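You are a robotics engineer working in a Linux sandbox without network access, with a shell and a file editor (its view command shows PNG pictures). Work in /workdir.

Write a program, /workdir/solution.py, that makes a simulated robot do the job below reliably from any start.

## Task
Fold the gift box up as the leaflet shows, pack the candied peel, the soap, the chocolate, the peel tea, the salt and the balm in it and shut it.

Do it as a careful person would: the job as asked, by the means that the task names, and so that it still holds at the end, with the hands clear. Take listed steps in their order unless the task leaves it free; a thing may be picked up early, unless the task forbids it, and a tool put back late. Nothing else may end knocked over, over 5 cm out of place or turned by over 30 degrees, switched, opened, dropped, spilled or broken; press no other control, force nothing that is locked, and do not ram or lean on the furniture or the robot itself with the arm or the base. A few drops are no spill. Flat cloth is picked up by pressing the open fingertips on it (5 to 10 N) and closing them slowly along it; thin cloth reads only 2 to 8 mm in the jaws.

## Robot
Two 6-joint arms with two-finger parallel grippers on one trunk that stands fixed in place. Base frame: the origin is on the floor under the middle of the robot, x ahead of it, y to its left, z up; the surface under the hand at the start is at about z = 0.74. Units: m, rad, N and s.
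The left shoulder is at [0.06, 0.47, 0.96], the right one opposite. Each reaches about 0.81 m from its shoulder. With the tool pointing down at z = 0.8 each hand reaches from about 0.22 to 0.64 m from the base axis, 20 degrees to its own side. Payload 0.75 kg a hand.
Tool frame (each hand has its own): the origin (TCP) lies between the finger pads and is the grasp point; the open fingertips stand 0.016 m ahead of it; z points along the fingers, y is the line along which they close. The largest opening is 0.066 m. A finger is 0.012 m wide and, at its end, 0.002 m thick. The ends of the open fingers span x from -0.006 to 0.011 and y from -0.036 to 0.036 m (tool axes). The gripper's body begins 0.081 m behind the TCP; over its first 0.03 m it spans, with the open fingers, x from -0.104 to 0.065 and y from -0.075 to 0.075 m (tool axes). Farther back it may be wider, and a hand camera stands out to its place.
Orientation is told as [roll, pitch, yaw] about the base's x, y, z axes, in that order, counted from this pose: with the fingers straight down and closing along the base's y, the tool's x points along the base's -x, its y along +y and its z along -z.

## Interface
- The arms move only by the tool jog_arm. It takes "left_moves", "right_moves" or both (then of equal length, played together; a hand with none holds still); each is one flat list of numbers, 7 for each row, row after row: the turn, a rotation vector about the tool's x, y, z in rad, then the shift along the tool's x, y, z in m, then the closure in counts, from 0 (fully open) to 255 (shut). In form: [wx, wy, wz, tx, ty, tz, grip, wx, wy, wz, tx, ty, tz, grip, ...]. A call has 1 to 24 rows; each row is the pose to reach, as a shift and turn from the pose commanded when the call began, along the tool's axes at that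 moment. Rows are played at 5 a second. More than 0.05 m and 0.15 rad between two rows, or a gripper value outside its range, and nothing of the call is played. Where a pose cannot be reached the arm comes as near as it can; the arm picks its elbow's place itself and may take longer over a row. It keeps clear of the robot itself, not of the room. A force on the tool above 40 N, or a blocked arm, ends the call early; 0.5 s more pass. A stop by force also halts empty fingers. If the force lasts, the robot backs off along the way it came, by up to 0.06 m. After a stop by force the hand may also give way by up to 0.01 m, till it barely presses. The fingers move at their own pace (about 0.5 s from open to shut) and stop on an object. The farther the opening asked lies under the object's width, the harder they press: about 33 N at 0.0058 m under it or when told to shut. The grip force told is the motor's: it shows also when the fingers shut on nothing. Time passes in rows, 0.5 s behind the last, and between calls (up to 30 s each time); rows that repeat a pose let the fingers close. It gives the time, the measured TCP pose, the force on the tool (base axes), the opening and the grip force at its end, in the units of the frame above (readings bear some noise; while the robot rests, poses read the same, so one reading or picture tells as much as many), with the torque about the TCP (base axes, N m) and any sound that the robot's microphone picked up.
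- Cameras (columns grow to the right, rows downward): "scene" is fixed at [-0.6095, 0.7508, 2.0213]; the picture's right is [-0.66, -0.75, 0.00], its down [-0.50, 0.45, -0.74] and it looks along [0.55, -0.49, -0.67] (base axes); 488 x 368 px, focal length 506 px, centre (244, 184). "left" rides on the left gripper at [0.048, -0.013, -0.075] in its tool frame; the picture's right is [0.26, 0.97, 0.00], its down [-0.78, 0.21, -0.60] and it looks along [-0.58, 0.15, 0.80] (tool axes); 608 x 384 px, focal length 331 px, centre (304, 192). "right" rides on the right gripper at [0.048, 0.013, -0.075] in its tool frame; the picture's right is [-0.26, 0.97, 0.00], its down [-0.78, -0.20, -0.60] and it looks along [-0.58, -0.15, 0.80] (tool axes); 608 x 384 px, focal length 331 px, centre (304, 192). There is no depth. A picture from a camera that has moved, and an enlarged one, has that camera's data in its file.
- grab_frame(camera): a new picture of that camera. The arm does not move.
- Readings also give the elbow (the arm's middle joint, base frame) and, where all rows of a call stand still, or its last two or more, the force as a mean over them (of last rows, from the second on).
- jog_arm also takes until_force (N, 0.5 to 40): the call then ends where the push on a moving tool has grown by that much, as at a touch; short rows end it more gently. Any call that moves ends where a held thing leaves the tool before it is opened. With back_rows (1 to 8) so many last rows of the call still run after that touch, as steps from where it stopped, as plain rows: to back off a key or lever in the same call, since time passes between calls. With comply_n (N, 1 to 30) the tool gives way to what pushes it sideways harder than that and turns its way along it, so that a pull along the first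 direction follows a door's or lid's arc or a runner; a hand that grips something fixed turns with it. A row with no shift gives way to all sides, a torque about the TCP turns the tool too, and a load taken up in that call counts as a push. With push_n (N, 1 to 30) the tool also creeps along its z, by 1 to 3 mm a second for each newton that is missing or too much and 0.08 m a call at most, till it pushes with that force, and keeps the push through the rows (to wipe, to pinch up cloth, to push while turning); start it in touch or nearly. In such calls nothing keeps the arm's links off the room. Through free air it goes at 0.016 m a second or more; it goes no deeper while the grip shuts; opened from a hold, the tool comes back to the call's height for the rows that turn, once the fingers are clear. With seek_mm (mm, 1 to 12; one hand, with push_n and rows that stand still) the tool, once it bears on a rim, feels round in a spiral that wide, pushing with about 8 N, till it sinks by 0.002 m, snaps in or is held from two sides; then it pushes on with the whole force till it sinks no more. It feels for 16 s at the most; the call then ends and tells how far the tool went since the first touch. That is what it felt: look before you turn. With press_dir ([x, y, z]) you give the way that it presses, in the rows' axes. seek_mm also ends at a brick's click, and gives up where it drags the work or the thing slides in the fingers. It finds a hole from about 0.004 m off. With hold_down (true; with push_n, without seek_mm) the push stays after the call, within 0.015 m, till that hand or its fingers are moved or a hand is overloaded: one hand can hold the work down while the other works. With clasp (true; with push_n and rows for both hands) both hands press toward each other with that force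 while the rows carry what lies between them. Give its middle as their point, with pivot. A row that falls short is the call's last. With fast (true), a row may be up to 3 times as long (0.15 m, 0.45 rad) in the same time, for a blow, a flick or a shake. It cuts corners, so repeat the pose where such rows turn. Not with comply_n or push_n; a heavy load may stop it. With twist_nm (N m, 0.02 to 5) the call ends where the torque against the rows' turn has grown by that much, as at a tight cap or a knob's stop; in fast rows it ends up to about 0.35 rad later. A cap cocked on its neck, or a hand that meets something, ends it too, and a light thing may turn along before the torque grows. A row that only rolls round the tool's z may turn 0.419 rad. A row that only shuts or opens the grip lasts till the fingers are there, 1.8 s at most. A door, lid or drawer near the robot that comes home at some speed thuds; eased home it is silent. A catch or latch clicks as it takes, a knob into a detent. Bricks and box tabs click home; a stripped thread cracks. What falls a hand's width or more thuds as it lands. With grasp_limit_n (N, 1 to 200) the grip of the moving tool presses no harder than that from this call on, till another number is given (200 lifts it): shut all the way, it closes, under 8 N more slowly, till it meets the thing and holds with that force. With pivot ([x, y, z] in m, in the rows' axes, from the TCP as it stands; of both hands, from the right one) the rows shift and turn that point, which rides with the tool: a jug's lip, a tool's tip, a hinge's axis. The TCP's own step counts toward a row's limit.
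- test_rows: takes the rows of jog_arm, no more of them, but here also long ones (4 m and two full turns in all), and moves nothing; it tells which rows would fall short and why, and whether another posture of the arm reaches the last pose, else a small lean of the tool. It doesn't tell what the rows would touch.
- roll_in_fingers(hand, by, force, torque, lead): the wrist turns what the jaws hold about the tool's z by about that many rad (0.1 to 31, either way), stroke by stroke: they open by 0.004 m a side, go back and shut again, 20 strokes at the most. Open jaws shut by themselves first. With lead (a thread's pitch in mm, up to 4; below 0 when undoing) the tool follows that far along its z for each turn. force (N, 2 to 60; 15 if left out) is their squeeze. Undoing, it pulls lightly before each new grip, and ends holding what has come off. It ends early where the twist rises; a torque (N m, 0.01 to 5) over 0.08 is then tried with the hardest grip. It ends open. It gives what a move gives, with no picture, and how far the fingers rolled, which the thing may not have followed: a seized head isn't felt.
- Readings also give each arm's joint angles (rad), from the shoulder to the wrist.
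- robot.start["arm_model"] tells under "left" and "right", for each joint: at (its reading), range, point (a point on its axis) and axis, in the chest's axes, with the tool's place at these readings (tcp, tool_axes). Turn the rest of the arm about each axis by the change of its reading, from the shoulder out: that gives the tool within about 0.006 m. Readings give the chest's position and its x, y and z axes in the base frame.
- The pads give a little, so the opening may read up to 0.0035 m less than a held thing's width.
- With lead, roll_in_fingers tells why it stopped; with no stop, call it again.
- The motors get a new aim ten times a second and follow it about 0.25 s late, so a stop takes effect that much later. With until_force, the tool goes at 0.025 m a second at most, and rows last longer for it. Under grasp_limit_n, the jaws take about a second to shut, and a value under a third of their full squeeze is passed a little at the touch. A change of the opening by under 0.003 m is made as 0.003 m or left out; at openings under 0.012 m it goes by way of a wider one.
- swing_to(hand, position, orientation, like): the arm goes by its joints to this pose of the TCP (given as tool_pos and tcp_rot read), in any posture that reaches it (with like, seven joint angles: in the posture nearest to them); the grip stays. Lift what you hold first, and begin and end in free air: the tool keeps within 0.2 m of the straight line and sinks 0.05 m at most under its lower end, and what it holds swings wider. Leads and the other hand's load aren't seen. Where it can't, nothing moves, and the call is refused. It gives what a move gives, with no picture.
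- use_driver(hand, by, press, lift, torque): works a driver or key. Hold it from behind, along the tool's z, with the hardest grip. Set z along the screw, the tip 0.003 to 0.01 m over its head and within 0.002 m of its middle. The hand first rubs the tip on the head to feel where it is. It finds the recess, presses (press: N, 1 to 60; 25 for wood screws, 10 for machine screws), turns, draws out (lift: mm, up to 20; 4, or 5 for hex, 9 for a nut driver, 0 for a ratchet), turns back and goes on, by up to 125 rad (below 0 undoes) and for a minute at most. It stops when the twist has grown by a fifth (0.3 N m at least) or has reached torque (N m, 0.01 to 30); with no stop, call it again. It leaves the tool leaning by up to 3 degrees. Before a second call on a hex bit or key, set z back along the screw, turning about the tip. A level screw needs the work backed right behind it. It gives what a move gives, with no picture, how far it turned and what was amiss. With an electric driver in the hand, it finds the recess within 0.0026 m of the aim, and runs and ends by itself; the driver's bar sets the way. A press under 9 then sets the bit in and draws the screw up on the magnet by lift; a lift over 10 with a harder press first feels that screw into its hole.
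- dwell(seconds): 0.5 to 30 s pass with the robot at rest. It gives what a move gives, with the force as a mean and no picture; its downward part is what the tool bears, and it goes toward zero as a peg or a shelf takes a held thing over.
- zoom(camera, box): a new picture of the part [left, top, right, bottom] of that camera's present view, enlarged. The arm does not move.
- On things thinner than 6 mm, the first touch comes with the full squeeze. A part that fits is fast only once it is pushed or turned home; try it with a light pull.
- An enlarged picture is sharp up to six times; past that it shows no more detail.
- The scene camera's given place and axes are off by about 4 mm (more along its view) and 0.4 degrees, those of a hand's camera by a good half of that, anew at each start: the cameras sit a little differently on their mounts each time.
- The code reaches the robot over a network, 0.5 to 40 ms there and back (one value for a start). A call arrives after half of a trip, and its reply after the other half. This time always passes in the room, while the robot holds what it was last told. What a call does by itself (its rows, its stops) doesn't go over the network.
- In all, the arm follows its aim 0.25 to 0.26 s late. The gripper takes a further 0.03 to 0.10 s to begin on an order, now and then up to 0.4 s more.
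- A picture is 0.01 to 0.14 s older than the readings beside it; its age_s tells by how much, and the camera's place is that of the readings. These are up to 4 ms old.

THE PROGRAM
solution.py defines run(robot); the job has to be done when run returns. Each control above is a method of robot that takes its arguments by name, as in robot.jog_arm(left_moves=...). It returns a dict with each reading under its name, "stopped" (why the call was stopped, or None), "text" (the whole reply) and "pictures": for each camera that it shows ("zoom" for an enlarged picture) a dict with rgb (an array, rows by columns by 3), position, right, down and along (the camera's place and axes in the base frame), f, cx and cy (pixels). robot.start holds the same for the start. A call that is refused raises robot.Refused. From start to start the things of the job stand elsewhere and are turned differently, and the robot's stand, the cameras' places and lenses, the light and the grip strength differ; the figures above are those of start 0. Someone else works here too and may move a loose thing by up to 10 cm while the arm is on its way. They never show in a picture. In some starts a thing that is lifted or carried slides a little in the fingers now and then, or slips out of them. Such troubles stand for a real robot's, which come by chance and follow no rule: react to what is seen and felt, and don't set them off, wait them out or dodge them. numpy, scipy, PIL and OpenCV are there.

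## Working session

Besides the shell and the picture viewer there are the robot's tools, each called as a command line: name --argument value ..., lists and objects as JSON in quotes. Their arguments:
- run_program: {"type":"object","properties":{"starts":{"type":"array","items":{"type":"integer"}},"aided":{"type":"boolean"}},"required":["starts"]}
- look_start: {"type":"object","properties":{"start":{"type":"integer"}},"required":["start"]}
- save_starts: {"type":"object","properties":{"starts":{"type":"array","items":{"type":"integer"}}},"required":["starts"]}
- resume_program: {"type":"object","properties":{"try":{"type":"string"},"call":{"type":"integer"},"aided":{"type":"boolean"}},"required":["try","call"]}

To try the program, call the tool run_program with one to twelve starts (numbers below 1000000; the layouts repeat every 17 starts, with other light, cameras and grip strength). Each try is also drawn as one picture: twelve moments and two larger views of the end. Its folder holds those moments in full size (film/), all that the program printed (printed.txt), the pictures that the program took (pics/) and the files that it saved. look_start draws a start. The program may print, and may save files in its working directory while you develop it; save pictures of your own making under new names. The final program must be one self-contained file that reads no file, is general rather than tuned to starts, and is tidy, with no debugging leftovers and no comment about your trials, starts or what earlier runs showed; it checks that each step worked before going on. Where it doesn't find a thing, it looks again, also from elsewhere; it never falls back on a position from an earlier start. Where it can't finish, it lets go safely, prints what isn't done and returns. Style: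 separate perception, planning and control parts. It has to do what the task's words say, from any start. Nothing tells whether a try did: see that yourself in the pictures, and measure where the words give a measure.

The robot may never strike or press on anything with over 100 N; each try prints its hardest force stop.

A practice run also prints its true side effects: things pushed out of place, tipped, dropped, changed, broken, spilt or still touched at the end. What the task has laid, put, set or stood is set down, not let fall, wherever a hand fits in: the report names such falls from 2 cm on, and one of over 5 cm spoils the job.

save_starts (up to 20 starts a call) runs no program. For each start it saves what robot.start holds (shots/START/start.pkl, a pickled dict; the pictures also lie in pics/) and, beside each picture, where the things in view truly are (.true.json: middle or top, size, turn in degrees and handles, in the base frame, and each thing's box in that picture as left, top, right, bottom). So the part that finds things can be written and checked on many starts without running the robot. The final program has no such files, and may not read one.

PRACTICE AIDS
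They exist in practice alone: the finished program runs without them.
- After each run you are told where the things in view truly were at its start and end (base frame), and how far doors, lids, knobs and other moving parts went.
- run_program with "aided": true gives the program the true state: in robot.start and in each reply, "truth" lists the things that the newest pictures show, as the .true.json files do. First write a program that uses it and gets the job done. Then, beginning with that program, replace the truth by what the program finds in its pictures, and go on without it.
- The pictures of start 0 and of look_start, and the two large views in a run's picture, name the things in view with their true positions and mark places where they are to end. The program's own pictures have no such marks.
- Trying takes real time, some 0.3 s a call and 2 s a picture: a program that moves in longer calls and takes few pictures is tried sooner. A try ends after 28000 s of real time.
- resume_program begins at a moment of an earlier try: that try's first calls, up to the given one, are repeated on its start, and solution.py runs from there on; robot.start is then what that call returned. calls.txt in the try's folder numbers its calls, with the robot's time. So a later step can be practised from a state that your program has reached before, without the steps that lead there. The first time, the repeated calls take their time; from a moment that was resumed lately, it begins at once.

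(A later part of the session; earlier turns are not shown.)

```bash
cd /workdir && cat src/c_control.py
```

```text
# ======================================================================
# Control
# ======================================================================

ROW_SHIFT, ROW_TURN, ROW_SPIN, ROWS_A_CALL = 0.045, 0.14, 0.2, 24
SAG_RATE = vec(0, 0.0223, 0.028, 0.11, 0.085, 0)
DRAG = vec(0.0038, 0.0133, 0.009, 0.0028, 0.0026, 0.006)
REVERSAL = 0.003
Q_EASY_LOW = vec(-2.5, -1.5, 0.7, -2.4, 0.3, -2.9)
Q_EASY_HIGH = vec(2.5, 1.12, 2.9, 2.4, 2.05, 2.9)
STIFFNESS = vec(85, 240, 215, 52, 80, 10)


def read_pose(reply, hand):
    R = Rotation.from_euler("xyz", reply[hand + "_tcp_rot"]).as_matrix() @ DOWN_POSE
    return pose(R, reply[hand + "_tool_pos"])


def counts(width):
    return float(np.clip(255 * (1 - width / OPEN), 0, 255))


def sag(hand, q):
    """How far the joints give under the arm's weight."""
    elbow, wrist, tool = chain(hand, q)
    load = joint_loads(hand, q, apply(tool, [0, 0, -0.11]), -UP)
    load[:3] += joint_loads(hand, q, (elbow + wrist) / 2, -0.9 * UP)[:3]
    load[:2] += joint_loads(hand, q, (elbow + SHOULDER[hand]) / 2, -0.8 * UP)[:2]
    return SAG_RATE * load


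def rows_between(hand, A, B):
    """How many rows the way between two poses takes; near its dead centre the wrist turns fast and needs more."""
    step, trail = twist_of(inverse(A) @ B), [joints_for(hand, blend(A, B, t)) for t in np.linspace(0, 1, 5)]
    spin = 4 * abs(wrap(np.diff([q[3] for q in trail if q is not None]))).max(initial=0)
    return int(max(np.linalg.norm(step[:3]) / ROW_TURN, np.linalg.norm(step[3:]) / ROW_SHIFT, spin / ROW_SPIN)) + 1


class Step:
    """A tool pose with an opening and a force to exert; what is left out stays as it was."""

    def __init__(self, tool=None, width=None, push=None):
        self.tool, self.width = tool, width
        self.push = None if push is None else np.zeros(3) + push

    def then(self, step):
        step = step if isinstance(step, Step) else Step(step)
        return Step(*(old if new is None else new for old, new in
                      zip((self.tool, self.width, self.push), (step.tool, step.width, step.push))))

    def toward(self, step, t):
        return Step(blend(self.tool, step.tool, t), (1 - t) * self.width + t * step.width,
                    (1 - t) * self.push + t * step.push)


class Arm:
    """One arm: its readings, its errors and what it was last told."""

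    def __init__(self, hand, reply):
        self.hand = hand
        self.errors = ArmErrors(hand)
        self.lift = self.cast = 0.0
        self.take(reply)
        self.told_mount = inverse(self.read) @ camera_pose(reply["pictures"][hand])
        self.grip = OPEN
        self.halted()
        self.give_up()

    def take(self, reply):
        self.read = read_pose(reply, self.hand)
        self.q = np.delete(reply[self.hand + "_joint angles"], 2)
        self.width = reply[self.hand + "_grip_width"]
        self.force = np.array(reply[self.hand + "_ft_force"])
        self.squeeze = reply[self.hand + "_gripper_force"]

    def halted(self):
        """At the start and after a stop the robot just holds the arm where it is."""
        self.ordered = forward(self.hand, self.q - sag(self.hand, self.q))
        self.adrift = True

    def give_up(self):
        """Drops what the arm was last meant to do."""
        self.wanted, self.aim = self.ordered, self.q.copy()
        self.heading, self.push = np.zeros(6), np.zeros(3)

    @property
    def tool(self):
        """Where the tool truly is."""
        return shifted(self.errors.tool(self.q, self.read), self.lift * UP)

    @property
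    def goal(self):
        """Where the tool was last meant to be."""
        return shifted(self.errors.tool(self.aim, forward(self.hand, self.aim)), self.lift * UP)

    def lowest(self, side=0):
        """The height of the lowest point of one finger (side +1 or -1) or of both."""
        return finger_points(self.tool, self.width, side)[:, 2].min()

    def hulls(self):
        """Convex parts that cover the hand and the forearm, in the room."""
        elbow, wrist, _ = chain(self.hand, self.q)
        joint = block([-0.035] * 3, [0.035] * 3)
        return [apply(self.tool, hull) for hull in hand_hulls(self.width)] + [np.vstack([elbow + joint, wrist + joint])]

    def reaches(self, T, spare=0.015):
        q = self.errors.joints(shifted(T, -self.lift * UP))
        return q is not None and np.all(q > Q_LOW + spare) and np.all(q < Q_HIGH - spare)

    def joints(self, T):
        if not self.reaches(T):
            raise Missed(f"the {self.hand} hand cannot reach {np.round(T[:3, 3], 3)}")
        return self.errors.joints(shifted(T, -self.lift * UP))

    def at_ease(self, T):
        """Whether the arm takes that pose with room to spare."""
        q = self.errors.joints(T)
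        return q is not None and np.all(q > Q_EASY_LOW) and np.all(q < Q_EASY_HIGH)

    def easiest(self, poses):
        """The first of the poses that the arm takes with room to spare."""
        for T in poses:
            if self.at_ease(T):
                return T
        raise Missed(f"the {self.hand} hand cannot reach its work")

    def order_for(self, q, push):
        """The pose to order so that, in spite of sag and friction, the joints come to q and exert that push."""
        self.heading = np.clip(self.heading + (q - self.aim) / REVERSAL, -1, 1)
        self.aim, self.push = q, push
        give = joint_loads(self.hand, q, apply(forward(self.hand, q), TIP), push) / STIFFNESS
        self.wanted = forward(self.hand, q - sag(self.hand, q) + DRAG * self.heading + give)
        return self.wanted


class Body:
    """Moves the two arms along true poses."""

    def __init__(self, robot):
        self.robot = robot
        self.arms = {hand: Arm(hand, robot.start) for hand in HANDS}
        self.reply = robot.start
        self.clicks = 0

    def take(self, reply):
        self.reply = reply
        self.clicks += str(reply.get("heard")).count("click")
        for arm in self.arms.values():
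            arm.take(reply)

    def swing(self, hand, q):
        arm = self.arms[hand]
        arm.heading[:] = 0
        order = arm.order_for(q, np.zeros(3))
        angles = Rotation.from_matrix(order[:3, :3] @ DOWN_POSE).as_euler("xyz")
        self.take(self.robot.swing_to(hand=hand, position=order[:3, 3].tolist(), orientation=angles.tolist(),
                                      like=np.insert(q, 2, 0).tolist()))
        arm.ordered, arm.adrift = order, False

    def travel(self, hand, end, width=None):
        """Takes a hand through free air, by a straight way of its joints."""
        arm = self.arms[hand]
        start = arm.aim
        width = arm.grip if width is None else width
        trail = [forward(hand, start + t * (end - start)) for t in np.linspace(0, 1, 9)]
        gaps = np.array([twist_of(inverse(A) @ B) for A, B in zip(trail, trail[1:])])
        n = int(8 * max(np.linalg.norm(gaps[:, :3], axis=1).max() / 0.13,
                        np.linalg.norm(gaps[:, 3:], axis=1).max() / 0.04)) + 1
        step = Step(None, width, 0)
        return self.play({hand: [(start + (k + 1) / n * (end - start), step) for k in range(n)]})

    def relax(self, hand, width):
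        """Ends any push and sets the opening, with the arm about where it is but off the ends of its joints."""
        q = np.clip(self.arms[hand].q, Q_LOW + 0.03, Q_HIGH - 0.03)
        self.play({hand: [(q, Step(None, width, 0))] * 4})

    def limit_grip(self, hand, force):
        arm = self.arms[hand]
        self.take(self.robot.jog_arm(**{hand + "_moves": [0.0] * 6 + [counts(arm.grip)]}, grasp_limit_n=force))

    def wait(self, seconds):
        self.take(self.robot.dwell(seconds=seconds))

    def move(self, speed=0.15, **paths):
        """Takes each hand through its list of steps; two lists are played together."""
        tracks = {}
        for hand, path in paths.items():
            arm = self.arms[hand]
            tracks[hand] = [Step(arm.goal, arm.grip, arm.push)]
            for step in path:
                tracks[hand].append(tracks[hand][-1].then(step))
        legs = max(map(len, tracks.values()))
        for track in tracks.values():
            track += [track[-1]] * (legs - len(track))
        shift = min(speed / 5, 0.03)
        plan = {hand: [] for hand in tracks}
        for k in range(1, legs):
            gaps = [twist_of(inverse(track[k - 1].tool) @ track[k].tool) for track in tracks.values()]
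            n = int(max(max(np.linalg.norm(gap[3:]) / shift, np.linalg.norm(gap[:3]) / min(0.11, shift * 12))
                        for gap in gaps)) + 1
            for hand, track in tracks.items():
                steps = [track[k - 1].toward(track[k], (i + 1) / n) for i in range(n)]
                plan[hand] += [(self.arms[hand].joints(step.tool), step) for step in steps]
        return self.play(plan)

    def play(self, plan):
        """Plays the rows, and goes on where a held thing only left the fingers; tells whether all were played."""
        orders = {hand: [(self.arms[hand].order_for(q, step.push), step.width) for q, step in rows]
                  for hand, rows in plan.items()}
        played = True
        while any(orders.values()):
            orders, call, done = self._within_limits(orders), {}, ROWS_A_CALL
            for hand, rows in orders.items():
                arm, rows = self.arms[hand], rows[:ROWS_A_CALL]
                back = inverse(arm.ordered)
                call[hand + "_moves"] = [float(v) for T, width in rows for v in (*twist_of(back @ T), counts(width))]
                arm.ordered, arm.grip = rows[-1]
            self.take(self.robot.jog_arm(**call))
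            if not self.reply["stopped"]:
                if any("out of reach" in key for key in self.reply):
                    for hand in orders:
                        self.arms[hand].halted()
                        self.arms[hand].give_up()
                    return False
                orders = {hand: rows[done:] for hand, rows in orders.items()}
                continue
            for arm in self.arms.values():
                arm.halted()
            slip = re.search(r"row (\d+).*left the tool", self.reply["stopped"])
            if slip:
                orders = {hand: rows[max(int(slip[1]) - 1, 1):] or rows[-1:] for hand, rows in orders.items()}
            else:
                for hand in orders:
                    self.arms[hand].give_up()
                orders, played = {}, False
            count = max([1, *map(len, orders.values())])
            orders = {hand: orders.get(hand, [(arm.wanted, arm.grip)] * count) for hand, arm in self.arms.items()}
        return played

    def _within_limits(self, orders):
        """Adds rows where the step between two is longer than the robot takes."""
        last = {hand: self.arms[hand].ordered for hand in orders}
        out = {hand: [] for hand in orders}
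        for row in zip(*orders.values()):
            n = max(rows_between(hand, last[hand], T) for hand, (T, _) in zip(orders, row))
            for hand, (T, width) in zip(orders, row):
                out[hand] += [(blend(last[hand], T, (k + 1) / n), width) for k in range(n)]
                last[hand] = T
        return out

    def look(self, hand):
        """A picture from that hand's camera, once the arm has come to rest."""
        arm = self.arms[hand]
        self.take(self.robot.dwell(seconds=0.5))
        picture = self.robot.grab_frame(camera=hand)["pictures"][hand]
        view = View(picture, hand, arm.told_mount, arm.width, arm.errors, arm.cast)
        for hull in self.arms[OTHER[hand]].hulls():
            view.hide(apply(inverse(view.camera), hull), 6)
        return view
```

```bash
cd /workdir && cat src/b_perception.py
```

```text
# ======================================================================
# Perception
# ======================================================================

CARD_TINT = 0.38


def camera_pose(picture):
    u, _, v = np.linalg.svd(np.column_stack([picture["right"], picture["down"], picture["along"]]))
    return pose(u @ v, picture["position"])


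def sample(image, uv):
    grid = uv.reshape(-1, 1, 2) if uv.ndim == 2 else uv
    grid = grid.astype(np.float32)
    return cv2.remap(image, grid[..., 0], grid[..., 1], cv2.INTER_LINEAR).reshape(uv.shape[:-1] + image.shape[2:])


def in_front(points, near=0.01):
    """The part of a polygon (camera frame) that lies before the camera."""
    kept = []
    for a, b in zip(points, np.roll(points, -1, 0)):
        if a[2] >= near:
            kept.append(a)
        if (a[2] >= near) != (b[2] >= near):
            kept.append(a + (b - a) * (near - a[2]) / (b[2] - a[2]))
    return np.array(kept)


class View:
    """A picture from a hand's camera, with the arm's state at that time."""

    def __init__(self, picture, hand, told_mount, width, errors, cast=0.0):
        self.rgb, self.f = picture["rgb"], picture["f"]
        self.centre = vec(picture["cx"] - 0.5, picture["cy"] - 0.5)
        self.shape = self.rgb.shape[:2]
        self.hand, self.told_mount, self.width = hand, told_mount, width
        self.read = camera_pose(picture) @ inverse(told_mount)
        self.q = joints_for(hand, self.read)
        self.camera = self.camera_by(errors)
        self.balance(cast)
        self.hidden = np.zeros(self.shape, np.float32)
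        for hull in finger_hulls(width):
            self.hide(apply(inverse(errors.mount(told_mount)), hull), 8 if errors.values.any() else 20)

    def balance(self, cast):
        """Works out by how much red outweighs blue, as a difference and as a ratio, without the camera's cast."""
        soft = cv2.GaussianBlur(self.rgb.astype(np.float32), (0, 0), 0.7)
        red, blue = soft[..., 0], soft[..., 2] * np.float32(np.exp(cast))
        self.cast, self.warmth, self.tint = cast, red - blue, np.log((red + 12) / (blue + 12))

    @property
    def evidence(self):
        """+1 where card is seen, -1 where something else is, 0 where the robot hides it."""
        return (np.where(self.tint > 0.6 * CARD_TINT, 1, -1) * (1 - self.hidden)).astype(np.float32)

    def camera_by(self, errors):
        return errors.tool(self.q, self.read) @ errors.mount(self.told_mount)

    def pixels(self, Q):
        """Pixels of points given in the camera's frame."""
        return self.centre + self.f * Q[..., :2] / np.maximum(Q[..., 2:], 1e-3)

    def project(self, P):
        return self.pixels(apply(inverse(self.camera), P))

    def shows(self, point, radius):
        """Whether a level disc round that point is in full view."""
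        disc = point + radius * np.array([(np.cos(a), np.sin(a), 0) for a in np.arange(12) * np.pi / 6] + [(0, 0, 0)])
        return bool(np.all(sample(1 - self.hidden, self.project(disc)) > 0.99))

    def hide(self, Q, margin, near=0.006):
        """Marks what the convex body with the corners Q (camera frame) covers."""
        front, back = Q[Q[:, 2] >= near], Q[Q[:, 2] < near]
        if len(front) == 0:
            return
        if len(back):
            t = (near - front[:, None, 2]) / (back[None, :, 2] - front[:, None, 2])
            front = np.vstack([front, (front[:, None] + t[..., None] * (back[None] - front[:, None])).reshape(-1, 3)])
        hull = cv2.convexHull(np.clip(self.pixels(front), -2e4, 2e4).astype(np.int32))
        cv2.fillConvexPoly(self.hidden, hull, 1.0)
        cv2.polylines(self.hidden, [hull], True, 1.0, 2 * margin)

    def card_edges(self, uv, outward, reach, hidden=None):
        """How far along `outward` the card ends, near each pixel uv, and where such an end was found."""
        k = 3
        steps = np.arange(-reach - k, reach + k + 1.0)
        line = uv[:, None] + steps[None, :, None] * outward[:, None]
        warmth, tint = sample(self.warmth, line), sample(self.tint, line)
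        lost = sample(1 - (self.hidden if hidden is None else hidden), line) < 0.99

        def at(offset):
            return slice(k + offset, len(steps) - k + offset)

        drop = warmth[:, at(-1)] - warmth[:, at(1)] + 0.5 * (warmth[:, at(-2)] - warmth[:, at(2)])
        fits = ((tint[:, at(-3)] > 0.55 * CARD_TINT) & (tint[:, at(-3)] - tint[:, at(3)] > 0.15)
                & ~lost[:, at(-3)] & ~lost[:, at(3)])
        score = np.where(fits, drop, 0) * np.exp(-0.5 * (steps[at(0)] / (0.9 * reach)) ** 2)
        i, j = np.arange(len(uv)), np.clip(score.argmax(1), 1, score.shape[1] - 2)
        a, b, c = drop[i, j - 1], drop[i, j], drop[i, j + 1]
        offset = steps[at(0)][j] + np.clip(0.5 * (a - c) / np.minimum(a - 2 * b + c, -1e-3), -1, 1)
        visible = ~lost[:, len(steps) // 2]
        return offset, (score[i, j] > 8) & visible, visible


def colour_cast(views):
    """A camera's colour cast, from views of the table with the card on it."""
    spots = np.array([(x, y, TABLE) for x in np.arange(0.28, 0.58, 0.005) for y in np.arange(-0.3, 0.5, 0.005)])
    tints = []
    for view in views:
        uv = view.project(spots)
        tints += list(sample(view.tint, uv)[sample(1 - view.hidden, uv) > 0.99] + view.cast)
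    tints = np.array(tints)
    return np.median(tints[tints >= np.percentile(tints, (10, 90)).mean()]) - CARD_TINT


def _rim_points(step=0.004):
    rows = []
    for index, name in enumerate(NAMES):
        for a, b in zip(OUTLINES[name], np.roll(OUTLINES[name], -1, 0)):
            n = int(np.linalg.norm(b - a) / step)
            rows += [[index, *(a + (k + 0.5) / n * (b - a)), *unit(b - a)] for k in range(n)]
    rows = np.array(rows)
    return rows[:, 0].astype(int), rows[:, 1:4], rows[:, 4:]


def _carried_by(name):
    return [] if name is None else [name] + _carried_by(PANELS[name][0])


RIM_PANEL, RIM_POINT, RIM_WAY = _rim_points()
MOVES = np.array([[crease in _carried_by(name) for crease in NAMES] for name in NAMES])


def box_mask(view, box, camera=None):
    to_camera = inverse(view.camera if camera is None else camera)
    mask = np.zeros(view.shape, np.uint8)
    for name, frame in box.frames().items():
        Q = in_front(apply(to_camera @ frame, OUTLINES[name]))
        if len(Q) > 2:
            cv2.fillPoly(mask, [np.round(np.clip(view.pixels(Q), -3e4, 3e4) * 16).astype(np.int32)], 1, 8, 4)
    return mask.astype(np.float32)


def silhouette(view, box, camera):
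    """Points on the box's outline as seen: their panels, places (camera frame) and outward ways (picture)."""
    frames = box.frames()
    T = np.array([inverse(camera) @ frames[name] for name in NAMES])[RIM_PANEL]
    Q = np.einsum("nij,nj->ni", T[:, :3, :3], RIM_POINT) + T[:, :3, 3]
    uv = view.pixels(Q)
    along = view.pixels(Q + 1e-3 * np.einsum("nij,nj->ni", T[:, :3, :3], RIM_WAY)) - uv
    outward = along[:, ::-1] * [1, -1] / (np.linalg.norm(along, axis=1, keepdims=True) + 1e-9)
    mask = box_mask(view, box, camera)
    step = sample(mask, uv - 3 * outward) - sample(mask, uv + 3 * outward)
    outward *= np.sign(step)[:, None]
    keep = ((abs(step) > 0.8) & (Q[:, 2] > 0.03) & (sample(mask, uv + 6 * outward) < 0.2)
            & np.all((uv > 5) & (uv < vec(*view.shape[::-1]) - 6), axis=1))
    face = T[:, :3, 2]
    Q = Q + face * np.sign(((view.pixels(Q + 1e-3 * face) - uv) * outward).sum(1))[:, None] * CARD / 2
    return RIM_PANEL[keep], Q[keep], outward[keep]


def pixel_rates(view, Q, outward):
    """Pixels moved outward for each metre that the points Q move (camera frame)."""
    return np.column_stack([outward, -(outward * Q[:, :2]).sum(1) / Q[:, 2]]) * view.f / Q[:, 2:]


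def robust_step(J, offsets, prior, pull, reach):
    """Least squares that lets go of strays; gives the step, its information and the residuals."""
    x = np.zeros(J.shape[1])
    for scale in (1.0, 0.5, 0.25, 0.25, 0.25, 0.25):
        weight = 1 / (1 + ((offsets - J @ x) / (scale * reach)) ** 2) / (reach / 3) ** 2
        information = (J * weight[:, None]).T @ J
        x = np.linalg.solve(information + prior, (J * weight[:, None]).T @ offsets + prior @ pull)
    return x, information, offsets - J @ x


def fit_camera(view, box, camera, reaches=(40, 40, 30, 20, 14, 10, 6, 4, 3, 3)):
    """The camera's pose by the box's outline, its information, and the share of the outline that agrees."""
    prior = np.diag([1 / 0.02 ** 2] * 3 + [1 / 0.004 ** 2] * 3)
    for reach in reaches:
        _, Q, outward = silhouette(view, box, camera)
        if len(Q) < 20:
            return None
        offsets, found, visible = view.card_edges(view.pixels(Q), outward, reach)
        if found.sum() < 20:
            return None
        rates = pixel_rates(view, Q[found], outward[found])
        J = -np.hstack([np.cross(Q[found], rates), rates])
        x, information, rest = robust_step(J, offsets[found], prior, np.zeros(6), reach)
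        camera = camera @ twist(x)
    return camera, information, (abs(rest) < 1).sum() / max(visible.sum(), 60)


def fit_box(views, box, doubt, slack=0.01, reaches=(30, 20, 14, 10, 6, 4, 3, 3)):
    """The box as the views show it, and the share of each panel's outline that agrees.

    `doubt` tells for some creases by how many degrees they may be off; `slack` does so for the place, in m.
    """
    spread = np.r_[slack, slack, slack * 6, [rad(doubt.get(name, 0.5)) for name in NAMES[1:]],
                   np.tile([0.002] * 3 + [0.0006] * 3, len(views))]
    first = np.r_[box.place, list(box.angles.values()), np.zeros(6 * len(views))]
    x, n = first.copy(), 2 + len(NAMES)
    for reach in reaches:
        creases = [Crease(box, name) for name in NAMES[1:]]
        blocks, offsets, panels, shown = [], [], [], []
        for k, view in enumerate(views):
            camera = view.camera @ twist(x[n + 6 * k:n + 6 * k + 6])
            panel, Q, outward = silhouette(view, box, camera)
            if len(Q) == 0:
                continue
            offset, found, visible = view.card_edges(view.pixels(Q), outward, reach)
            shown.append(panel[visible])
            panel, Q = panel[found], Q[found]
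            rates = pixel_rates(view, Q, outward[found])
            P, ways = apply(camera, Q), rates @ camera[:3, :3].T
            J = np.zeros((len(Q), len(x)))
            J[:, :2] = ways[:, :2]
            J[:, 2] = (np.cross(UP, P - box.point(0, 0)) * ways).sum(1)
            for c, crease in enumerate(creases):
                J[:, 3 + c] = (np.cross(crease.axis, P - crease.hinge) * ways).sum(1) * MOVES[panel, c + 1]
            J[:, n + 6 * k:n + 6 * k + 6] = -np.hstack([np.cross(Q, rates), rates])
            blocks.append(J), offsets.append(offset[found]), panels.append(panel)
        if sum(map(len, blocks)) < 20:
            return box, Agreement(np.zeros(0, int), np.zeros(0, int))
        step, _, rest = robust_step(np.vstack(blocks), np.concatenate(offsets), np.diag(4 / spread ** 2), first - x,
                                    reach)
        x += step
        box = Box(x[:3], dict(zip(NAMES[1:], x[3:n])))
    return box, Agreement(np.concatenate(shown), np.concatenate(panels)[abs(rest) < 1.5])


class Agreement:
    """For each panel, how many points of its outline should be seen, and how many were."""

    def __init__(self, shown, found):
        self.shown, self.found = (np.bincount(panels, minlength=len(NAMES)) for panels in (shown, found))

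    def share(self, *names):
        picks = [NAMES.index(name) for name in names or NAMES]
        return self.found[picks].sum() / max(self.shown[picks].sum(), 10 if names else 40)


def search_box(view, box, count=5):
    """Likely places of the box, anywhere near: its shadow from the camera is matched with the card seen."""
    cell, low, half, found = 0.005, vec(-0.2, -0.6), 76, []
    grid = low + cell * np.stack(np.mgrid[:250, :260], -1)
    Q = apply(inverse(view.camera), np.concatenate([grid, np.full(grid.shape[:2] + (1,), TABLE)], -1))
    evidence = sample(view.evidence, view.pixels(Q)) * (Q[..., 2] > 0.02)
    eye = view.camera[:3, 3]
    for yaw in np.arange(-np.pi, np.pi, rad(5)):
        shape = np.zeros((2 * half + 1,) * 2, np.float32)
        for name, frame in Box([*box.place[:2], yaw], box.angles).frames().items():
            P = apply(frame, OUTLINES[name])
            P = eye + (P - eye) * (eye[2] - TABLE) / np.maximum(eye[2] - P[:, 2:], 0.03)
            corners = (P[:, :2] - box.place[:2])[:, ::-1] / cell + half
            cv2.fillPoly(shape, [np.round(corners * 16).astype(np.int32)], 1.0, 8, 4)
        score = cv2.matchTemplate(evidence, shape, cv2.TM_CCORR)
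        at = np.unravel_index(score.argmax(), score.shape)
        found.append((score.max(), Box([*(low + cell * (np.array(at) + half)), yaw], box.angles)))
    return [box for _, box in sorted(found, key=lambda item: -item[0])[:count]]


def search_fold(view, box, name, degrees):
    """The box with that crease at the one of these angles that covers the card seen best."""
    evidence = view.evidence
    return max((box.folded({name: rad(a)}) for a in degrees), key=lambda box: (box_mask(view, box) * evidence).sum())


def follow_box(view, box, names=(), firm=()):
    """The box as it is now, given how it was thought to be, the creases last worked on and those that cannot move."""
    doubt = {crease: 4 for crease, angle in box.angles.items() if abs(angle) > rad(8)} | dict.fromkeys(firm, 0.01)

    def fitted(box, slack):
        if not names:
            return fit_box([view], box, doubt, slack)
        box = fit_box([view], box, doubt | dict.fromkeys(names, 15), slack, (30, 20, 12, 6))[0]
        guesses = [box]
        for name in names:
            guesses.append(search_fold(view, guesses[-1], name, range(-45 if "ear" in name else 0, 125, 3)))
        fits = [fit_box([view], guess, doubt | dict.fromkeys(names, 10), 0.004, (12, 8, 6, 4, 3, 3))
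                for guess in (guesses[0], guesses[-1])]
        return max(fits, key=lambda fit: fit[1].found.sum() - 0.5 * fit[1].shown.sum())

    fits = [fitted(box, 0.01)]
    if fits[0][1].share() < 0.85:
        fits += [fitted(guess, 0.015) for guess in search_box(view, box)]
    return max(fits, key=lambda fit: fit[1].share())


def likeliest_box(view, guesses, names, firm):
    """The fit, of those from several guesses at the box's folds, that covers the card seen best."""
    evidence = view.evidence
    return max((follow_box(view, guess, names, firm) for guess in guesses),
               key=lambda fit: (box_mask(view, fit[0]) * evidence).sum())


def find_gifts(view, middle, half):
    """The gifts within `half` of a point, standing at its height, by their names."""
    cell, top = 0.001, middle[2] + GIFT_HEIGHT
    steps = np.arange(-half - 0.04, half + 0.04, cell)
    points = np.stack(np.broadcast_arrays(middle[0] + steps[None], middle[1] + steps[:, None], top), -1)
    uv = view.project(points)
    rgb, seen = sample(view.rgb.astype(np.float32), uv), sample(1 - view.hidden, uv) > 0.99
    white = cv2.GaussianBlur(rgb.min(2) * seen, (0, 0), 0.7)
    white = cv2.morphologyEx(white, cv2.MORPH_CLOSE, cv2.getStructuringElement(cv2.MORPH_ELLIPSE, (7, 7)))
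    brightest = cv2.dilate(white, np.ones((21, 21), np.uint8))
    bands = [(white > share * brightest).astype(np.uint8) for share in (0.6, 0.7, 0.8, 0.9)]
    found = []
    for outline in (o for band in bands for o in cv2.findContours(band, cv2.RETR_LIST, cv2.CHAIN_APPROX_NONE)[0]):
        m = cv2.moments(cv2.convexHull(outline))
        if not 550 < m["m00"] < 1300:
            continue
        centre = vec(m["m10"], m["m01"]) / m["m00"]
        along = np.linalg.eigh([[m["mu20"], m["mu11"]], [m["mu11"], m["mu02"]]])[1][:, 1]
        axes = np.array([along, [-along[1], along[0]]])
        length, width = np.ptp((outline[:, 0] - centre) @ axes.T, axis=0) + 1

        def colour(xs, ys):
            return sample(rgb, centre + np.array([(x, y) for x in xs for y in ys], float) @ axes)

        paper = np.percentile(colour(range(-18, 19, 3), range(-7, 8, 2)), 75, axis=0) + 1
        flanks = [np.median(colour((-13, -11, -9, -7, 7, 9, 11, 13), side * vec(13, 14.5, 16)), axis=0) / paper
                  for side in (1, -1)]
        hues, tints, shades = cv2.cvtColor(np.float32([flanks]), cv2.COLOR_RGB2HSV)[0].T
        if tints.min() < 0.2 or not 14 < width < 26:
            continue
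        for name, kind in GIFTS.items():
            misfit = np.r_[np.degrees(wrap(rad(hues - kind.hue))) / (15 if kind.hue < 90 else 30),
                           (shades - kind.shade) / 0.25, (length * cell - kind.length) / 0.003]
            foot = middle + [*(steps[0] + centre * cell), 0]
            found.append((misfit @ misfit, Gift(name, foot, vec(*along, 0))))
    gifts = {}
    for misfit, gift in sorted(found, key=lambda item: item[0]):
        if misfit < 9 and gift.name not in gifts and all(apart(gift.foot, g.foot) > 0.02 for g in gifts.values()):
            gifts[gift.name] = gift
    return gifts


def finger_edges():
    """Points and ways along the fingers' outline as their own camera sees it, and a point within."""
    y, rows = OPEN / 2, []
    lines = (((0.0008, y, 0.016), (0.0074, y, 0.016), 8),
             ((-0.0014, y + 0.0002, 0.014), (-0.0149, y + 0.0038, -0.024), 16),
             ((0.0095, y + 0.0041, 0.013), (0.0152, y + 0.015, -0.014), 16))
    for side in (vec(1, 1, 1), vec(1, -1, 1)):
        for a, b, n in lines:
            a, b = side * a, side * b
            rows += [[a + t * (b - a), unit(b - a), side * (0.002, y + 0.004, -0.002)] for t in np.linspace(0, 1, n)]
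    return np.moveaxis(np.array(rows), 1, 0)


def find_fingertips(views):
    """The camera's mount as told, the middle between the open fingertips as that camera sees it, and how surely."""
    to_camera = inverse(views[0].told_mount)
    points, ways, within = finger_edges()
    shift, nothing = np.zeros(3), np.zeros(views[0].shape, np.float32)
    for reach in (30, 30, 18, 10, 5, 3, 3):
        Q = apply(to_camera, points) + shift
        uv = views[0].pixels(Q)
        along = views[0].pixels(Q + 1e-3 * ways @ to_camera[:3, :3].T) - uv
        inward = along[:, ::-1] * [1, -1] / np.linalg.norm(along, axis=1, keepdims=True)
        inward *= np.sign(((views[0].pixels(apply(to_camera, within) + shift) - uv) * inward).sum(1))[:, None]
        seen = [view.card_edges(uv, inward, reach, nothing) for view in views]
        J = np.vstack([pixel_rates(views[0], Q, inward)[found] for _, found, _ in seen])
        offsets = np.concatenate([offsets[found] for offsets, found, _ in seen])
        x, information, _ = robust_step(J, offsets, np.eye(3) / 0.003 ** 2, -shift, reach)
        shift += x
    return views[0].told_mount, apply(to_camera, TIP) + shift, information


def whitener(information, noise):
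    """Weights for a measurement with that information and some further, independent noise."""
    n = len(information)
    covariance = np.linalg.inv(information + 1e-3 * np.eye(n)) + np.diag(np.square(noise))
    return np.linalg.cholesky(np.linalg.inv(covariance)).T


def calibrate(sightings, fingertips):
    """The errors of both arms and the blank's place that best explain all sightings, and each one's misfit.

    A sighting is (view, camera pose in the blank's frame, its information, the blank's rough place).
    """
    n = len(ArmErrors.SPREAD)
    weights = [whitener(information / 4, [0.0015] * 3 + [0.0004] * 3) for _, _, information, _ in sightings]
    tip_weights = {hand: whitener(information / 4, [0.0002] * 3) for hand, (*_, information) in fingertips.items()}

    def unpack(x):
        return {hand: ArmErrors(hand, x[k * n:(k + 1) * n]) for k, hand in enumerate(HANDS)}, x[2 * n:]

    def misfit(x):
        errors, place = unpack(x)
        rows = [x[:2 * n] / np.tile(ArmErrors.SPREAD, 2)]
        for hand, (mount, tip, _) in fingertips.items():
            rows.append(tip_weights[hand] @ (apply(inverse(errors[hand].mount(mount)), TIP) - tip))
        for (view, camera, _, _), weight in zip(sightings, weights):
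            seen = Box(place).frame @ camera
            rows.append(weight @ twist_of(inverse(seen) @ view.camera_by(errors[view.hand])))
        return np.concatenate(rows)

    x = np.r_[np.zeros(2 * n), np.median([place for *_, place in sightings], axis=0)]
    x = least_squares(misfit, x, x_scale=0.01, max_nfev=15).x
    x = least_squares(misfit, x, x_scale=0.01, loss="soft_l1", f_scale=2.0, max_nfev=15).x
    rest = np.sqrt((misfit(x)[-6 * len(sightings):].reshape(-1, 6) ** 2).mean(1))
    return (*unpack(x), rest)


def sight_blank(view, guesses):
    """The best sighting of the flat blank from those guesses at it and at the camera's pose, if one agrees."""
    fits = [(*fit, box) for box, camera in guesses if (fit := fit_camera(view, box, camera))]
    camera, information, share, box = max(fits, key=lambda fit: fit[2], default=(None, None, 0, None))
    return (view, inverse(box.frame) @ camera, information, box.place) if share > 0.8 else None


def likely_cameras(view, box, errors, count=3):
    """The camera's poses by such errors of the arm, near the given ones, as put the box best on the card seen."""
    evidence, spread = view.evidence, ArmErrors.SPREAD
    draws = errors.values + spread * np.random.default_rng(0).normal(size=(120, len(spread)))
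    cameras = [view.camera_by(ArmErrors(view.hand, values)) for values in draws]
    return sorted(cameras, key=lambda camera: -(box_mask(view, box, camera) * evidence).sum())[:count]


def calibrate_on_blank(views):
    """The arms' errors and the flat blank's place from views of it, or None where they don't agree."""
    fingertips = {hand: find_fingertips([view for view in views if view.hand == hand]) for hand in HANDS}
    sightings = [sight_blank(view, [(box, view.camera) for box in search_box(view, Box(FOLDING_PLACE), 4)])
                 for view in views]
    for k in range(4):
        sightings = [found for found in sightings if found]
        if not sightings:
            return None
        errors, place, rest = calibrate(sightings, fingertips)
        while rest.max() > 2.5 and len(sightings) > 1:
            del sightings[rest.argmax()]
            errors, place, rest = calibrate(sightings, fingertips)
        box, count = Box(place), min(sum(view.hand == hand for view, *_ in sightings) for hand in HANDS)
        if k > 0 and count >= 8 - k:
            return errors, box
        sightings = [sight_blank(view, [(box, view.camera_by(errors[view.hand]))])
                     or sight_blank(view, [(box, camera) for camera in likely_cameras(view, box, errors[view.hand])])
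                     for view in views]
    return None
```

```bash
cd /workdir && cat src/a_geometry.py
```

```text
"""Folds the gift box, packs the six gifts in it and shuts it."""

import re
from collections import namedtuple
from contextlib import contextmanager, suppress
from itertools import product

import cv2
import numpy as np
from scipy.optimize import least_squares
from scipy.spatial.transform import Rotation

# ======================================================================
# Geometry
# ======================================================================

UP = np.array([0.0, 0.0, 1.0])
DOWN_POSE = np.diag([-1.0, 1.0, -1.0])
HANDS = ("left", "right")
OTHER = {"left": "right", "right": "left"}
TABLE = 0.74
rad = np.radians


class Failed(Exception):
    """A step that could not be done."""


class Missed(Failed):
    """An attempt that went wrong and may be made again."""


def vec(*values):
    return np.array(values, float)


def unit(v):
    v = np.asarray(v, float)
    return v / np.linalg.norm(v)


def apart(a, b):
    """The level distance between two points."""
    return np.hypot(a[0] - b[0], a[1] - b[1])


def wrap(angle):
    return (angle + np.pi) % (2 * np.pi) - np.pi


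def turn(rotvec):
    return cv2.Rodrigues(np.asarray(rotvec, float))[0]


def turn_of(R):
    return Rotation.from_matrix(R).as_rotvec()


def pose(R=np.eye(3), p=(0, 0, 0)):
    T = np.eye(4)
    T[:3, :3] = R
    T[:3, 3] = p
    return T


def inverse(T):
    return pose(T[:3, :3].T, -T[:3, :3].T @ T[:3, 3])


def apply(T, points):
    return np.asarray(points, float) @ T[:3, :3].T + T[:3, 3]


def twist(x):
    """Pose from a rotation vector and a shift."""
    return pose(turn(x[:3]), x[3:6])


def twist_of(T):
    return np.r_[turn_of(T[:3, :3]), T[:3, 3]]


def blend(A, B, t):
    R = A[:3, :3] @ turn(t * turn_of(A[:3, :3].T @ B[:3, :3]))
    return pose(R, (1 - t) * A[:3, 3] + t * B[:3, 3])


def on_table(x, y, yaw, height=0.0):
    return pose(turn([0, 0, yaw]), [x, y, TABLE + height])


# ======================================================================
# The robot's shape
# ======================================================================

SHOULDER = {"left": vec(0.06, 0.47, 0.96), "right": vec(0.06, -0.47, 0.96)}
MIRROR = {"left": -1.0, "right": 1.0}
UPPER_ARM, FOREARM, WRIST, CRANK = 0.3059, 0.2999, 0.1997, 0.196
Q_LOW = vec(-3.05, -1.81, 0.04, -3.05, -1.83, -3.05)
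Q_HIGH = vec(3.05, 1.22, 3.10, 3.05, 2.19, 3.05)
OPEN = 0.066
TIP = vec(0.004, 0.0, 0.016)
FLARE = 0.096
FINGER = np.array([
    (0.0089, 0.0, 0.016), (-0.0007, 0.0, 0.016), (0.0089, 0.002, 0.016), (-0.0007, 0.002, 0.016),
    (0.0195, 0.005, -0.035), (0.0195, 0.023, -0.035), (0.031, 0.006, -0.050), (0.031, 0.029, -0.050),
    (-0.027, 0.007, -0.058), (-0.027, 0.030, -0.058), (0.033, 0.007, -0.060), (0.033, 0.030, -0.060),
    (0.022, 0.009, -0.081), (0.022, 0.028, -0.081), (-0.022, 0.009, -0.081), (-0.022, 0.028, -0.081)])


def finger_hulls(width):
    """Corner points of the two fingers in the tool frame."""
    return [(FINGER + [0, width / 2, 0]) * [1, side, 1] for side in (1, -1)]


def finger_points(T, width, side=0):
    """Corner points of one finger (side +1 or -1) or of both, with the tool at T."""
    return apply(T, np.vstack([hull for s, hull in zip((1, -1), finger_hulls(width)) if s != -side]))


def pad_end(side, width):
    """The middle of a pad's end in the tool frame; side 0 for the middle between both."""
    return TIP + [0, side * width / 2, 0]


def block(low, high):
    return np.array([[x, y, z] for x in (low[0], high[0]) for y in (low[1], high[1]) for z in (low[2], high[2])])


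def hand_hulls(width):
    """Convex parts that cover a hand, in the tool frame."""
    return finger_hulls(width) + [block((-0.035, -0.075, -0.13), (0.035, 0.075, -0.081)),
                                  block((-0.104, -0.025, -0.14), (-0.03, 0.025, -0.081)),
                                  block((0.03, -0.035, -0.11), (0.068, 0.035, -0.065)),
                                  block((-0.04, -0.045, -0.23), (0.04, 0.045, -0.11))]


def hand_pose(point, along, closing, local=TIP):
    """The tool pose that points `along`, closes as nearly as can be along `closing`, and has `local` at `point`."""
    z = unit(along)
    y = unit(closing - np.dot(closing, z) * z)
    R = np.column_stack([np.cross(y, z), y, z])
    return pose(R, point - R @ local)


def leaning(way, degrees):
    """The direction that leans from straight down toward `way`."""
    return unit(way) * np.sin(rad(degrees)) - UP * np.cos(rad(degrees))


def shifted(T, shift):
    return pose(T[:3, :3], T[:3, 3] + shift)


def finger_pose(point, along, closing, side=0, width=0.0):
    """The pose with the end of one pad (side +1 or -1; 0 for both) over a point and down at its height."""
    T = hand_pose(point, along, closing, pad_end(side, width))
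    return shifted(T, UP * (point[2] - finger_points(T, width, side)[:, 2].min()))


def chain(hand, q):
    """Elbow, wrist and tool pose at the joint angles q."""
    s = MIRROR[hand]
    waist = turn([0, 0, s * q[0]])
    elbow = SHOULDER[hand] + waist @ vec(np.sin(q[1] + CRANK), 0, np.cos(q[1] + CRANK)) * UPPER_ARM
    forearm = waist @ turn([0, q[1] + q[2], 0])
    wrist = elbow + forearm[:, 2] * FOREARM
    R = forearm @ turn([0, 0, s * q[3]]) @ turn([0, q[4], 0]) @ turn([0, 0, s * q[5]])
    return elbow, wrist, pose(R, wrist + WRIST * R[:, 2])


def forward(hand, q):
    return chain(hand, q)[2]


def joint_loads(hand, q, point, force):
    """The torques with which the joints exert that force at that point."""
    s = MIRROR[hand]
    elbow, wrist, tool = chain(hand, q)
    across = turn([0, 0, s * q[0]])[:, 1]
    forearm = unit(wrist - elbow)
    axes = [s * UP, across, across, s * forearm, turn(s * q[3] * forearm) @ across, s * tool[:3, 2]]
    hubs = [SHOULDER[hand], SHOULDER[hand], elbow, wrist, wrist, wrist]
    return np.array([axis @ np.cross(point - hub, force) for axis, hub in zip(axes, hubs)])


def joints_for(hand, T):
    """Joint angles that give the tool pose T, or None where the arm is too short."""
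    w = T[:3, 3] - WRIST * T[:3, 2] - SHOULDER[hand]
    azimuth, out = np.arctan2(w[1], w[0]), np.hypot(w[0], w[1])
    cos_bend = (w @ w - UPPER_ARM ** 2 - FOREARM ** 2) / (2 * UPPER_ARM * FOREARM)
    if abs(cos_bend) >= 1:
        return None
    bend = np.arccos(cos_bend)
    upper = np.arctan2(out, w[2]) - np.arctan2(FOREARM * np.sin(bend), UPPER_ARM + FOREARM * cos_bend)
    M = (turn([0, 0, azimuth]) @ turn([0, upper + bend, 0])).T @ T[:3, :3]
    s = MIRROR[hand]
    return vec(s * azimuth, upper - CRANK, bend + CRANK, s * np.arctan2(M[1, 2], M[0, 2]),
               np.arccos(np.clip(M[2, 2], -1, 1)), s * np.arctan2(M[2, 1], -M[2, 0]))


class ArmErrors:
    """How an arm truly stands, against its readings: joint zeros, foot and camera mount."""

    SPREAD = np.r_[0.03, 0.012, 0.012, 0.06, 0.035, 0.06, [0.006] * 2, [0.005] * 3, [0.004] * 3, [0.003] * 3]

    def __init__(self, hand, values=None):
        self.hand = hand
        self.values = np.zeros(len(self.SPREAD)) if values is None else values
        v = self.values
        self.zeros = v[:6]
        tilt = turn([v[6], v[7], 0])
        self.foot = pose(tilt, SHOULDER[hand] - tilt @ SHOULDER[hand] + v[8:11])
        self.mount_turn = turn(v[11:14])
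        self.mount_shift = v[14:17]

    def tool(self, q, read):
        return self.foot @ forward(self.hand, q + self.zeros) @ inverse(forward(self.hand, q)) @ read

    def mount(self, told):
        return pose(self.mount_turn @ told[:3, :3], told[:3, 3] + self.mount_shift)

    def joints(self, T):
        q = joints_for(self.hand, inverse(self.foot) @ T)
        return None if q is None else q - self.zeros


# ======================================================================
# The box's shape: X across, Y from the front wall to the lid, origin in the floor's middle
# ======================================================================

CARD = 0.0028
HALF_X, HALF_Y, WALL = 0.0965, 0.0815, 0.055
FOLDING_PLACE = vec(0.388, 0.205, 0.0)


def _mirrored(outline):
    return [(-x, y) for x, y in outline[::-1]]


def _flipped(outline):
    return [(x, -y) for x, y in outline[::-1]]


def _both(half):
    return half + _mirrored(half)


_SIDE = [(0.0965, -0.0786), (0.1512, -0.0786), (0.1512, 0.0786), (0.0965, 0.0786)]
_EAR = [(0.0994, 0.0786), (0.1494, 0.0786), (0.1494, 0.118), (0.1394, 0.1378), (0.0994, 0.1378)]
_WING = [(0.0918, 0.1428), (0.101, 0.1444), (0.1102, 0.1504), (0.1206, 0.1612), (0.1302, 0.1756),
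         (0.1388, 0.1944), (0.1388, 0.264), (0.0918, 0.2822)]
_INNER = [(0.0358, -0.1956), (0.0375, -0.1988), (0.068, -0.1988), (0.0698, -0.1956), (0.0907, -0.1956),
          (0.0936, -0.1432)]

# name: (parent, a point of the crease, its axis, outline)
PANELS = {
    "floor": (None, (0, 0), (1, 0), _both([(0.0965, -0.0815), (0.0965, 0.0815)])),
    "right side": ("floor", (0.0965, 0), (0, -1), _SIDE),
    "left side": ("floor", (-0.0965, 0), (0, 1), _mirrored(_SIDE)),
    "right back ear": ("right side", (0.1244, 0.0786), (1, 0), _EAR),
    "left back ear": ("left side", (-0.1244, 0.0786), (1, 0), _mirrored(_EAR)),
    "right front ear": ("right side", (0.1244, -0.0786), (-1, 0), _flipped(_EAR)),
    "left front ear": ("left side", (-0.1244, -0.0786), (-1, 0), _flipped(_mirrored(_EAR))),
    "front wall": ("floor", (0, -0.0815), (-1, 0), _both([(0.0978, -0.1376), (0.0978, -0.0815)])),
    "wall top": ("front wall", (0, -0.1368), (-1, 0), _both([(0.094, -0.1432), (0.094, -0.1376)])),
    "inner wall": ("wall top", (0, -0.1432), (-1, 0), _both(_INNER)),
    "back wall": ("floor", (0, 0.0815), (1, 0), _both([(0.0963, 0.0815), (0.0963, 0.1368)])),
    "lid": ("back wall", (0, 0.1368), (1, 0), _both([(0.0922, 0.1368), (0.0922, 0.289)])),
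    "right lid wing": ("lid", (0.0918, 0.2128), (0, -1), _WING),
    "left lid wing": ("lid", (-0.0918, 0.2128), (0, 1), _mirrored(_WING)),
    "lid flap": ("lid", (0, 0.289), (1, 0), _both([(0.087, 0.289), (0.0752, 0.3352)])),
}
NAMES = list(PANELS)
OUTLINES = {name: np.array([(x, y, 0.0) for x, y in PANELS[name][3]]) for name in NAMES}


class Box:
    """Where the box lies and how far each crease is folded."""

    def __init__(self, place, angles=None):
        self.place = np.array(place, float)
        self.angles = dict.fromkeys(NAMES[1:], 0.0)
        self.angles.update(angles or {})

    @property
    def frame(self):
        return on_table(*self.place, CARD / 2)

    def fold(self, *names):
        """The sum of those creases' folds, in degrees."""
        return np.degrees(sum(self.angles[name] for name in names))

    def folded(self, angles):
        return Box(self.place, {**self.angles, **angles})

    def moved(self, shift):
        return Box(self.place + [*shift[:2], 0], self.angles)

    def local(self, point):
        return apply(inverse(self.frame), point)

    def corners(self):
        return np.vstack([apply(frame, OUTLINES[name]) for name, frame in self.frames().items()])

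    def frames(self):
        """For each panel, the pose that takes its points on the flat blank to the room."""
        frames = {"floor": self.frame}
        for name in NAMES[1:]:
            parent, point, axis, _ = PANELS[name]
            R, h = turn(vec(*axis, 0) * self.angles[name]), vec(*point, 0)
            frames[name] = frames[parent] @ pose(R, h - R @ h)
        return frames

    def point(self, x, y, z=0.0):
        return apply(self.frame, [x, y, z])

    def way(self, x, y, z=0.0):
        return self.frame[:3, :3] @ vec(x, y, z)


class Crease:
    """A crease of the box in the room: `out` runs over its unfolded panel, which folds toward `up`."""

    def __init__(self, box, name, at=0.0):
        parent, point, axis, _ = PANELS[name]
        frame = box.frames()[parent]
        self.hinge = apply(frame, vec(*point, 0) + at * abs(vec(*axis, 0)))
        self.axis, self.up = frame[:3, :3] @ vec(*axis, 0), frame[:3, 2]
        self.out = np.cross(self.up, self.axis)
        self.fold = np.degrees(box.angles[name])

    def way(self, degrees):
        return self.out * np.cos(rad(degrees)) + self.up * np.sin(rad(degrees))

    def point(self, degrees, radius, outside=CARD / 2):
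        """A point on the outer face of the panel, folded by that angle."""
        return self.hinge + radius * self.way(degrees) + outside * self.way(degrees - 90)

    def angle_of(self, point):
        """The fold at which the panel's outer face touches that point."""
        x, y = (point - self.hinge) @ self.out, (point - self.hinge) @ self.up
        return np.degrees(np.arctan2(y, x) + CARD / 2 / np.hypot(x, y)) % 360


def rest_after(degrees):
    """The fold that a crease keeps once it was held at that angle."""
    return 0.62 * (degrees - 8.5)


class Grip:
    """A hold on a panel by its faces: at a point of the flat blank, with the fingers pointing `along` it."""

    def __init__(self, name, point, along, side):
        self.name, self.local = name, hand_pose(vec(*point), vec(*along, 0), side * UP)

    def on(self, box):
        return box.frames()[self.name] @ self.local


# ======================================================================
# The gifts: each has a white label band across its coloured top
# ======================================================================

Kind = namedtuple("Kind", "hue shade length width")
GIFTS = {"candied peel": Kind(28, 0.95, 0.052, 0.042), "soap": Kind(54, 0.95, 0.052, 0.040),
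         "chocolate": Kind(12, 0.45, 0.052, 0.042), "peel tea": Kind(145, 0.65, 0.046, 0.046),
         "salt": Kind(215, 0.8, 0.046, 0.046), "balm": Kind(0, 0.9, 0.044, 0.044)}
GIFT_HEIGHT = 0.0177


class Gift(namedtuple("Gift", "name foot along")):
    """A gift with the middle of its underside and the level direction of its label."""

    @property
    def kind(self):
        return GIFTS[self.name]

    @property
    def round(self):
        return self.kind.length == self.kind.width

    def gap_to(self, point):
        """The level distance from the gift's rim to a point."""
        if self.round:
            return apart(point, self.foot) - self.kind.width / 2
        offset = [(point - self.foot) @ way for way in (self.along, np.cross(UP, self.along))]
        return np.max(np.abs(offset) - vec(self.kind.length, self.kind.width) / 2)
```

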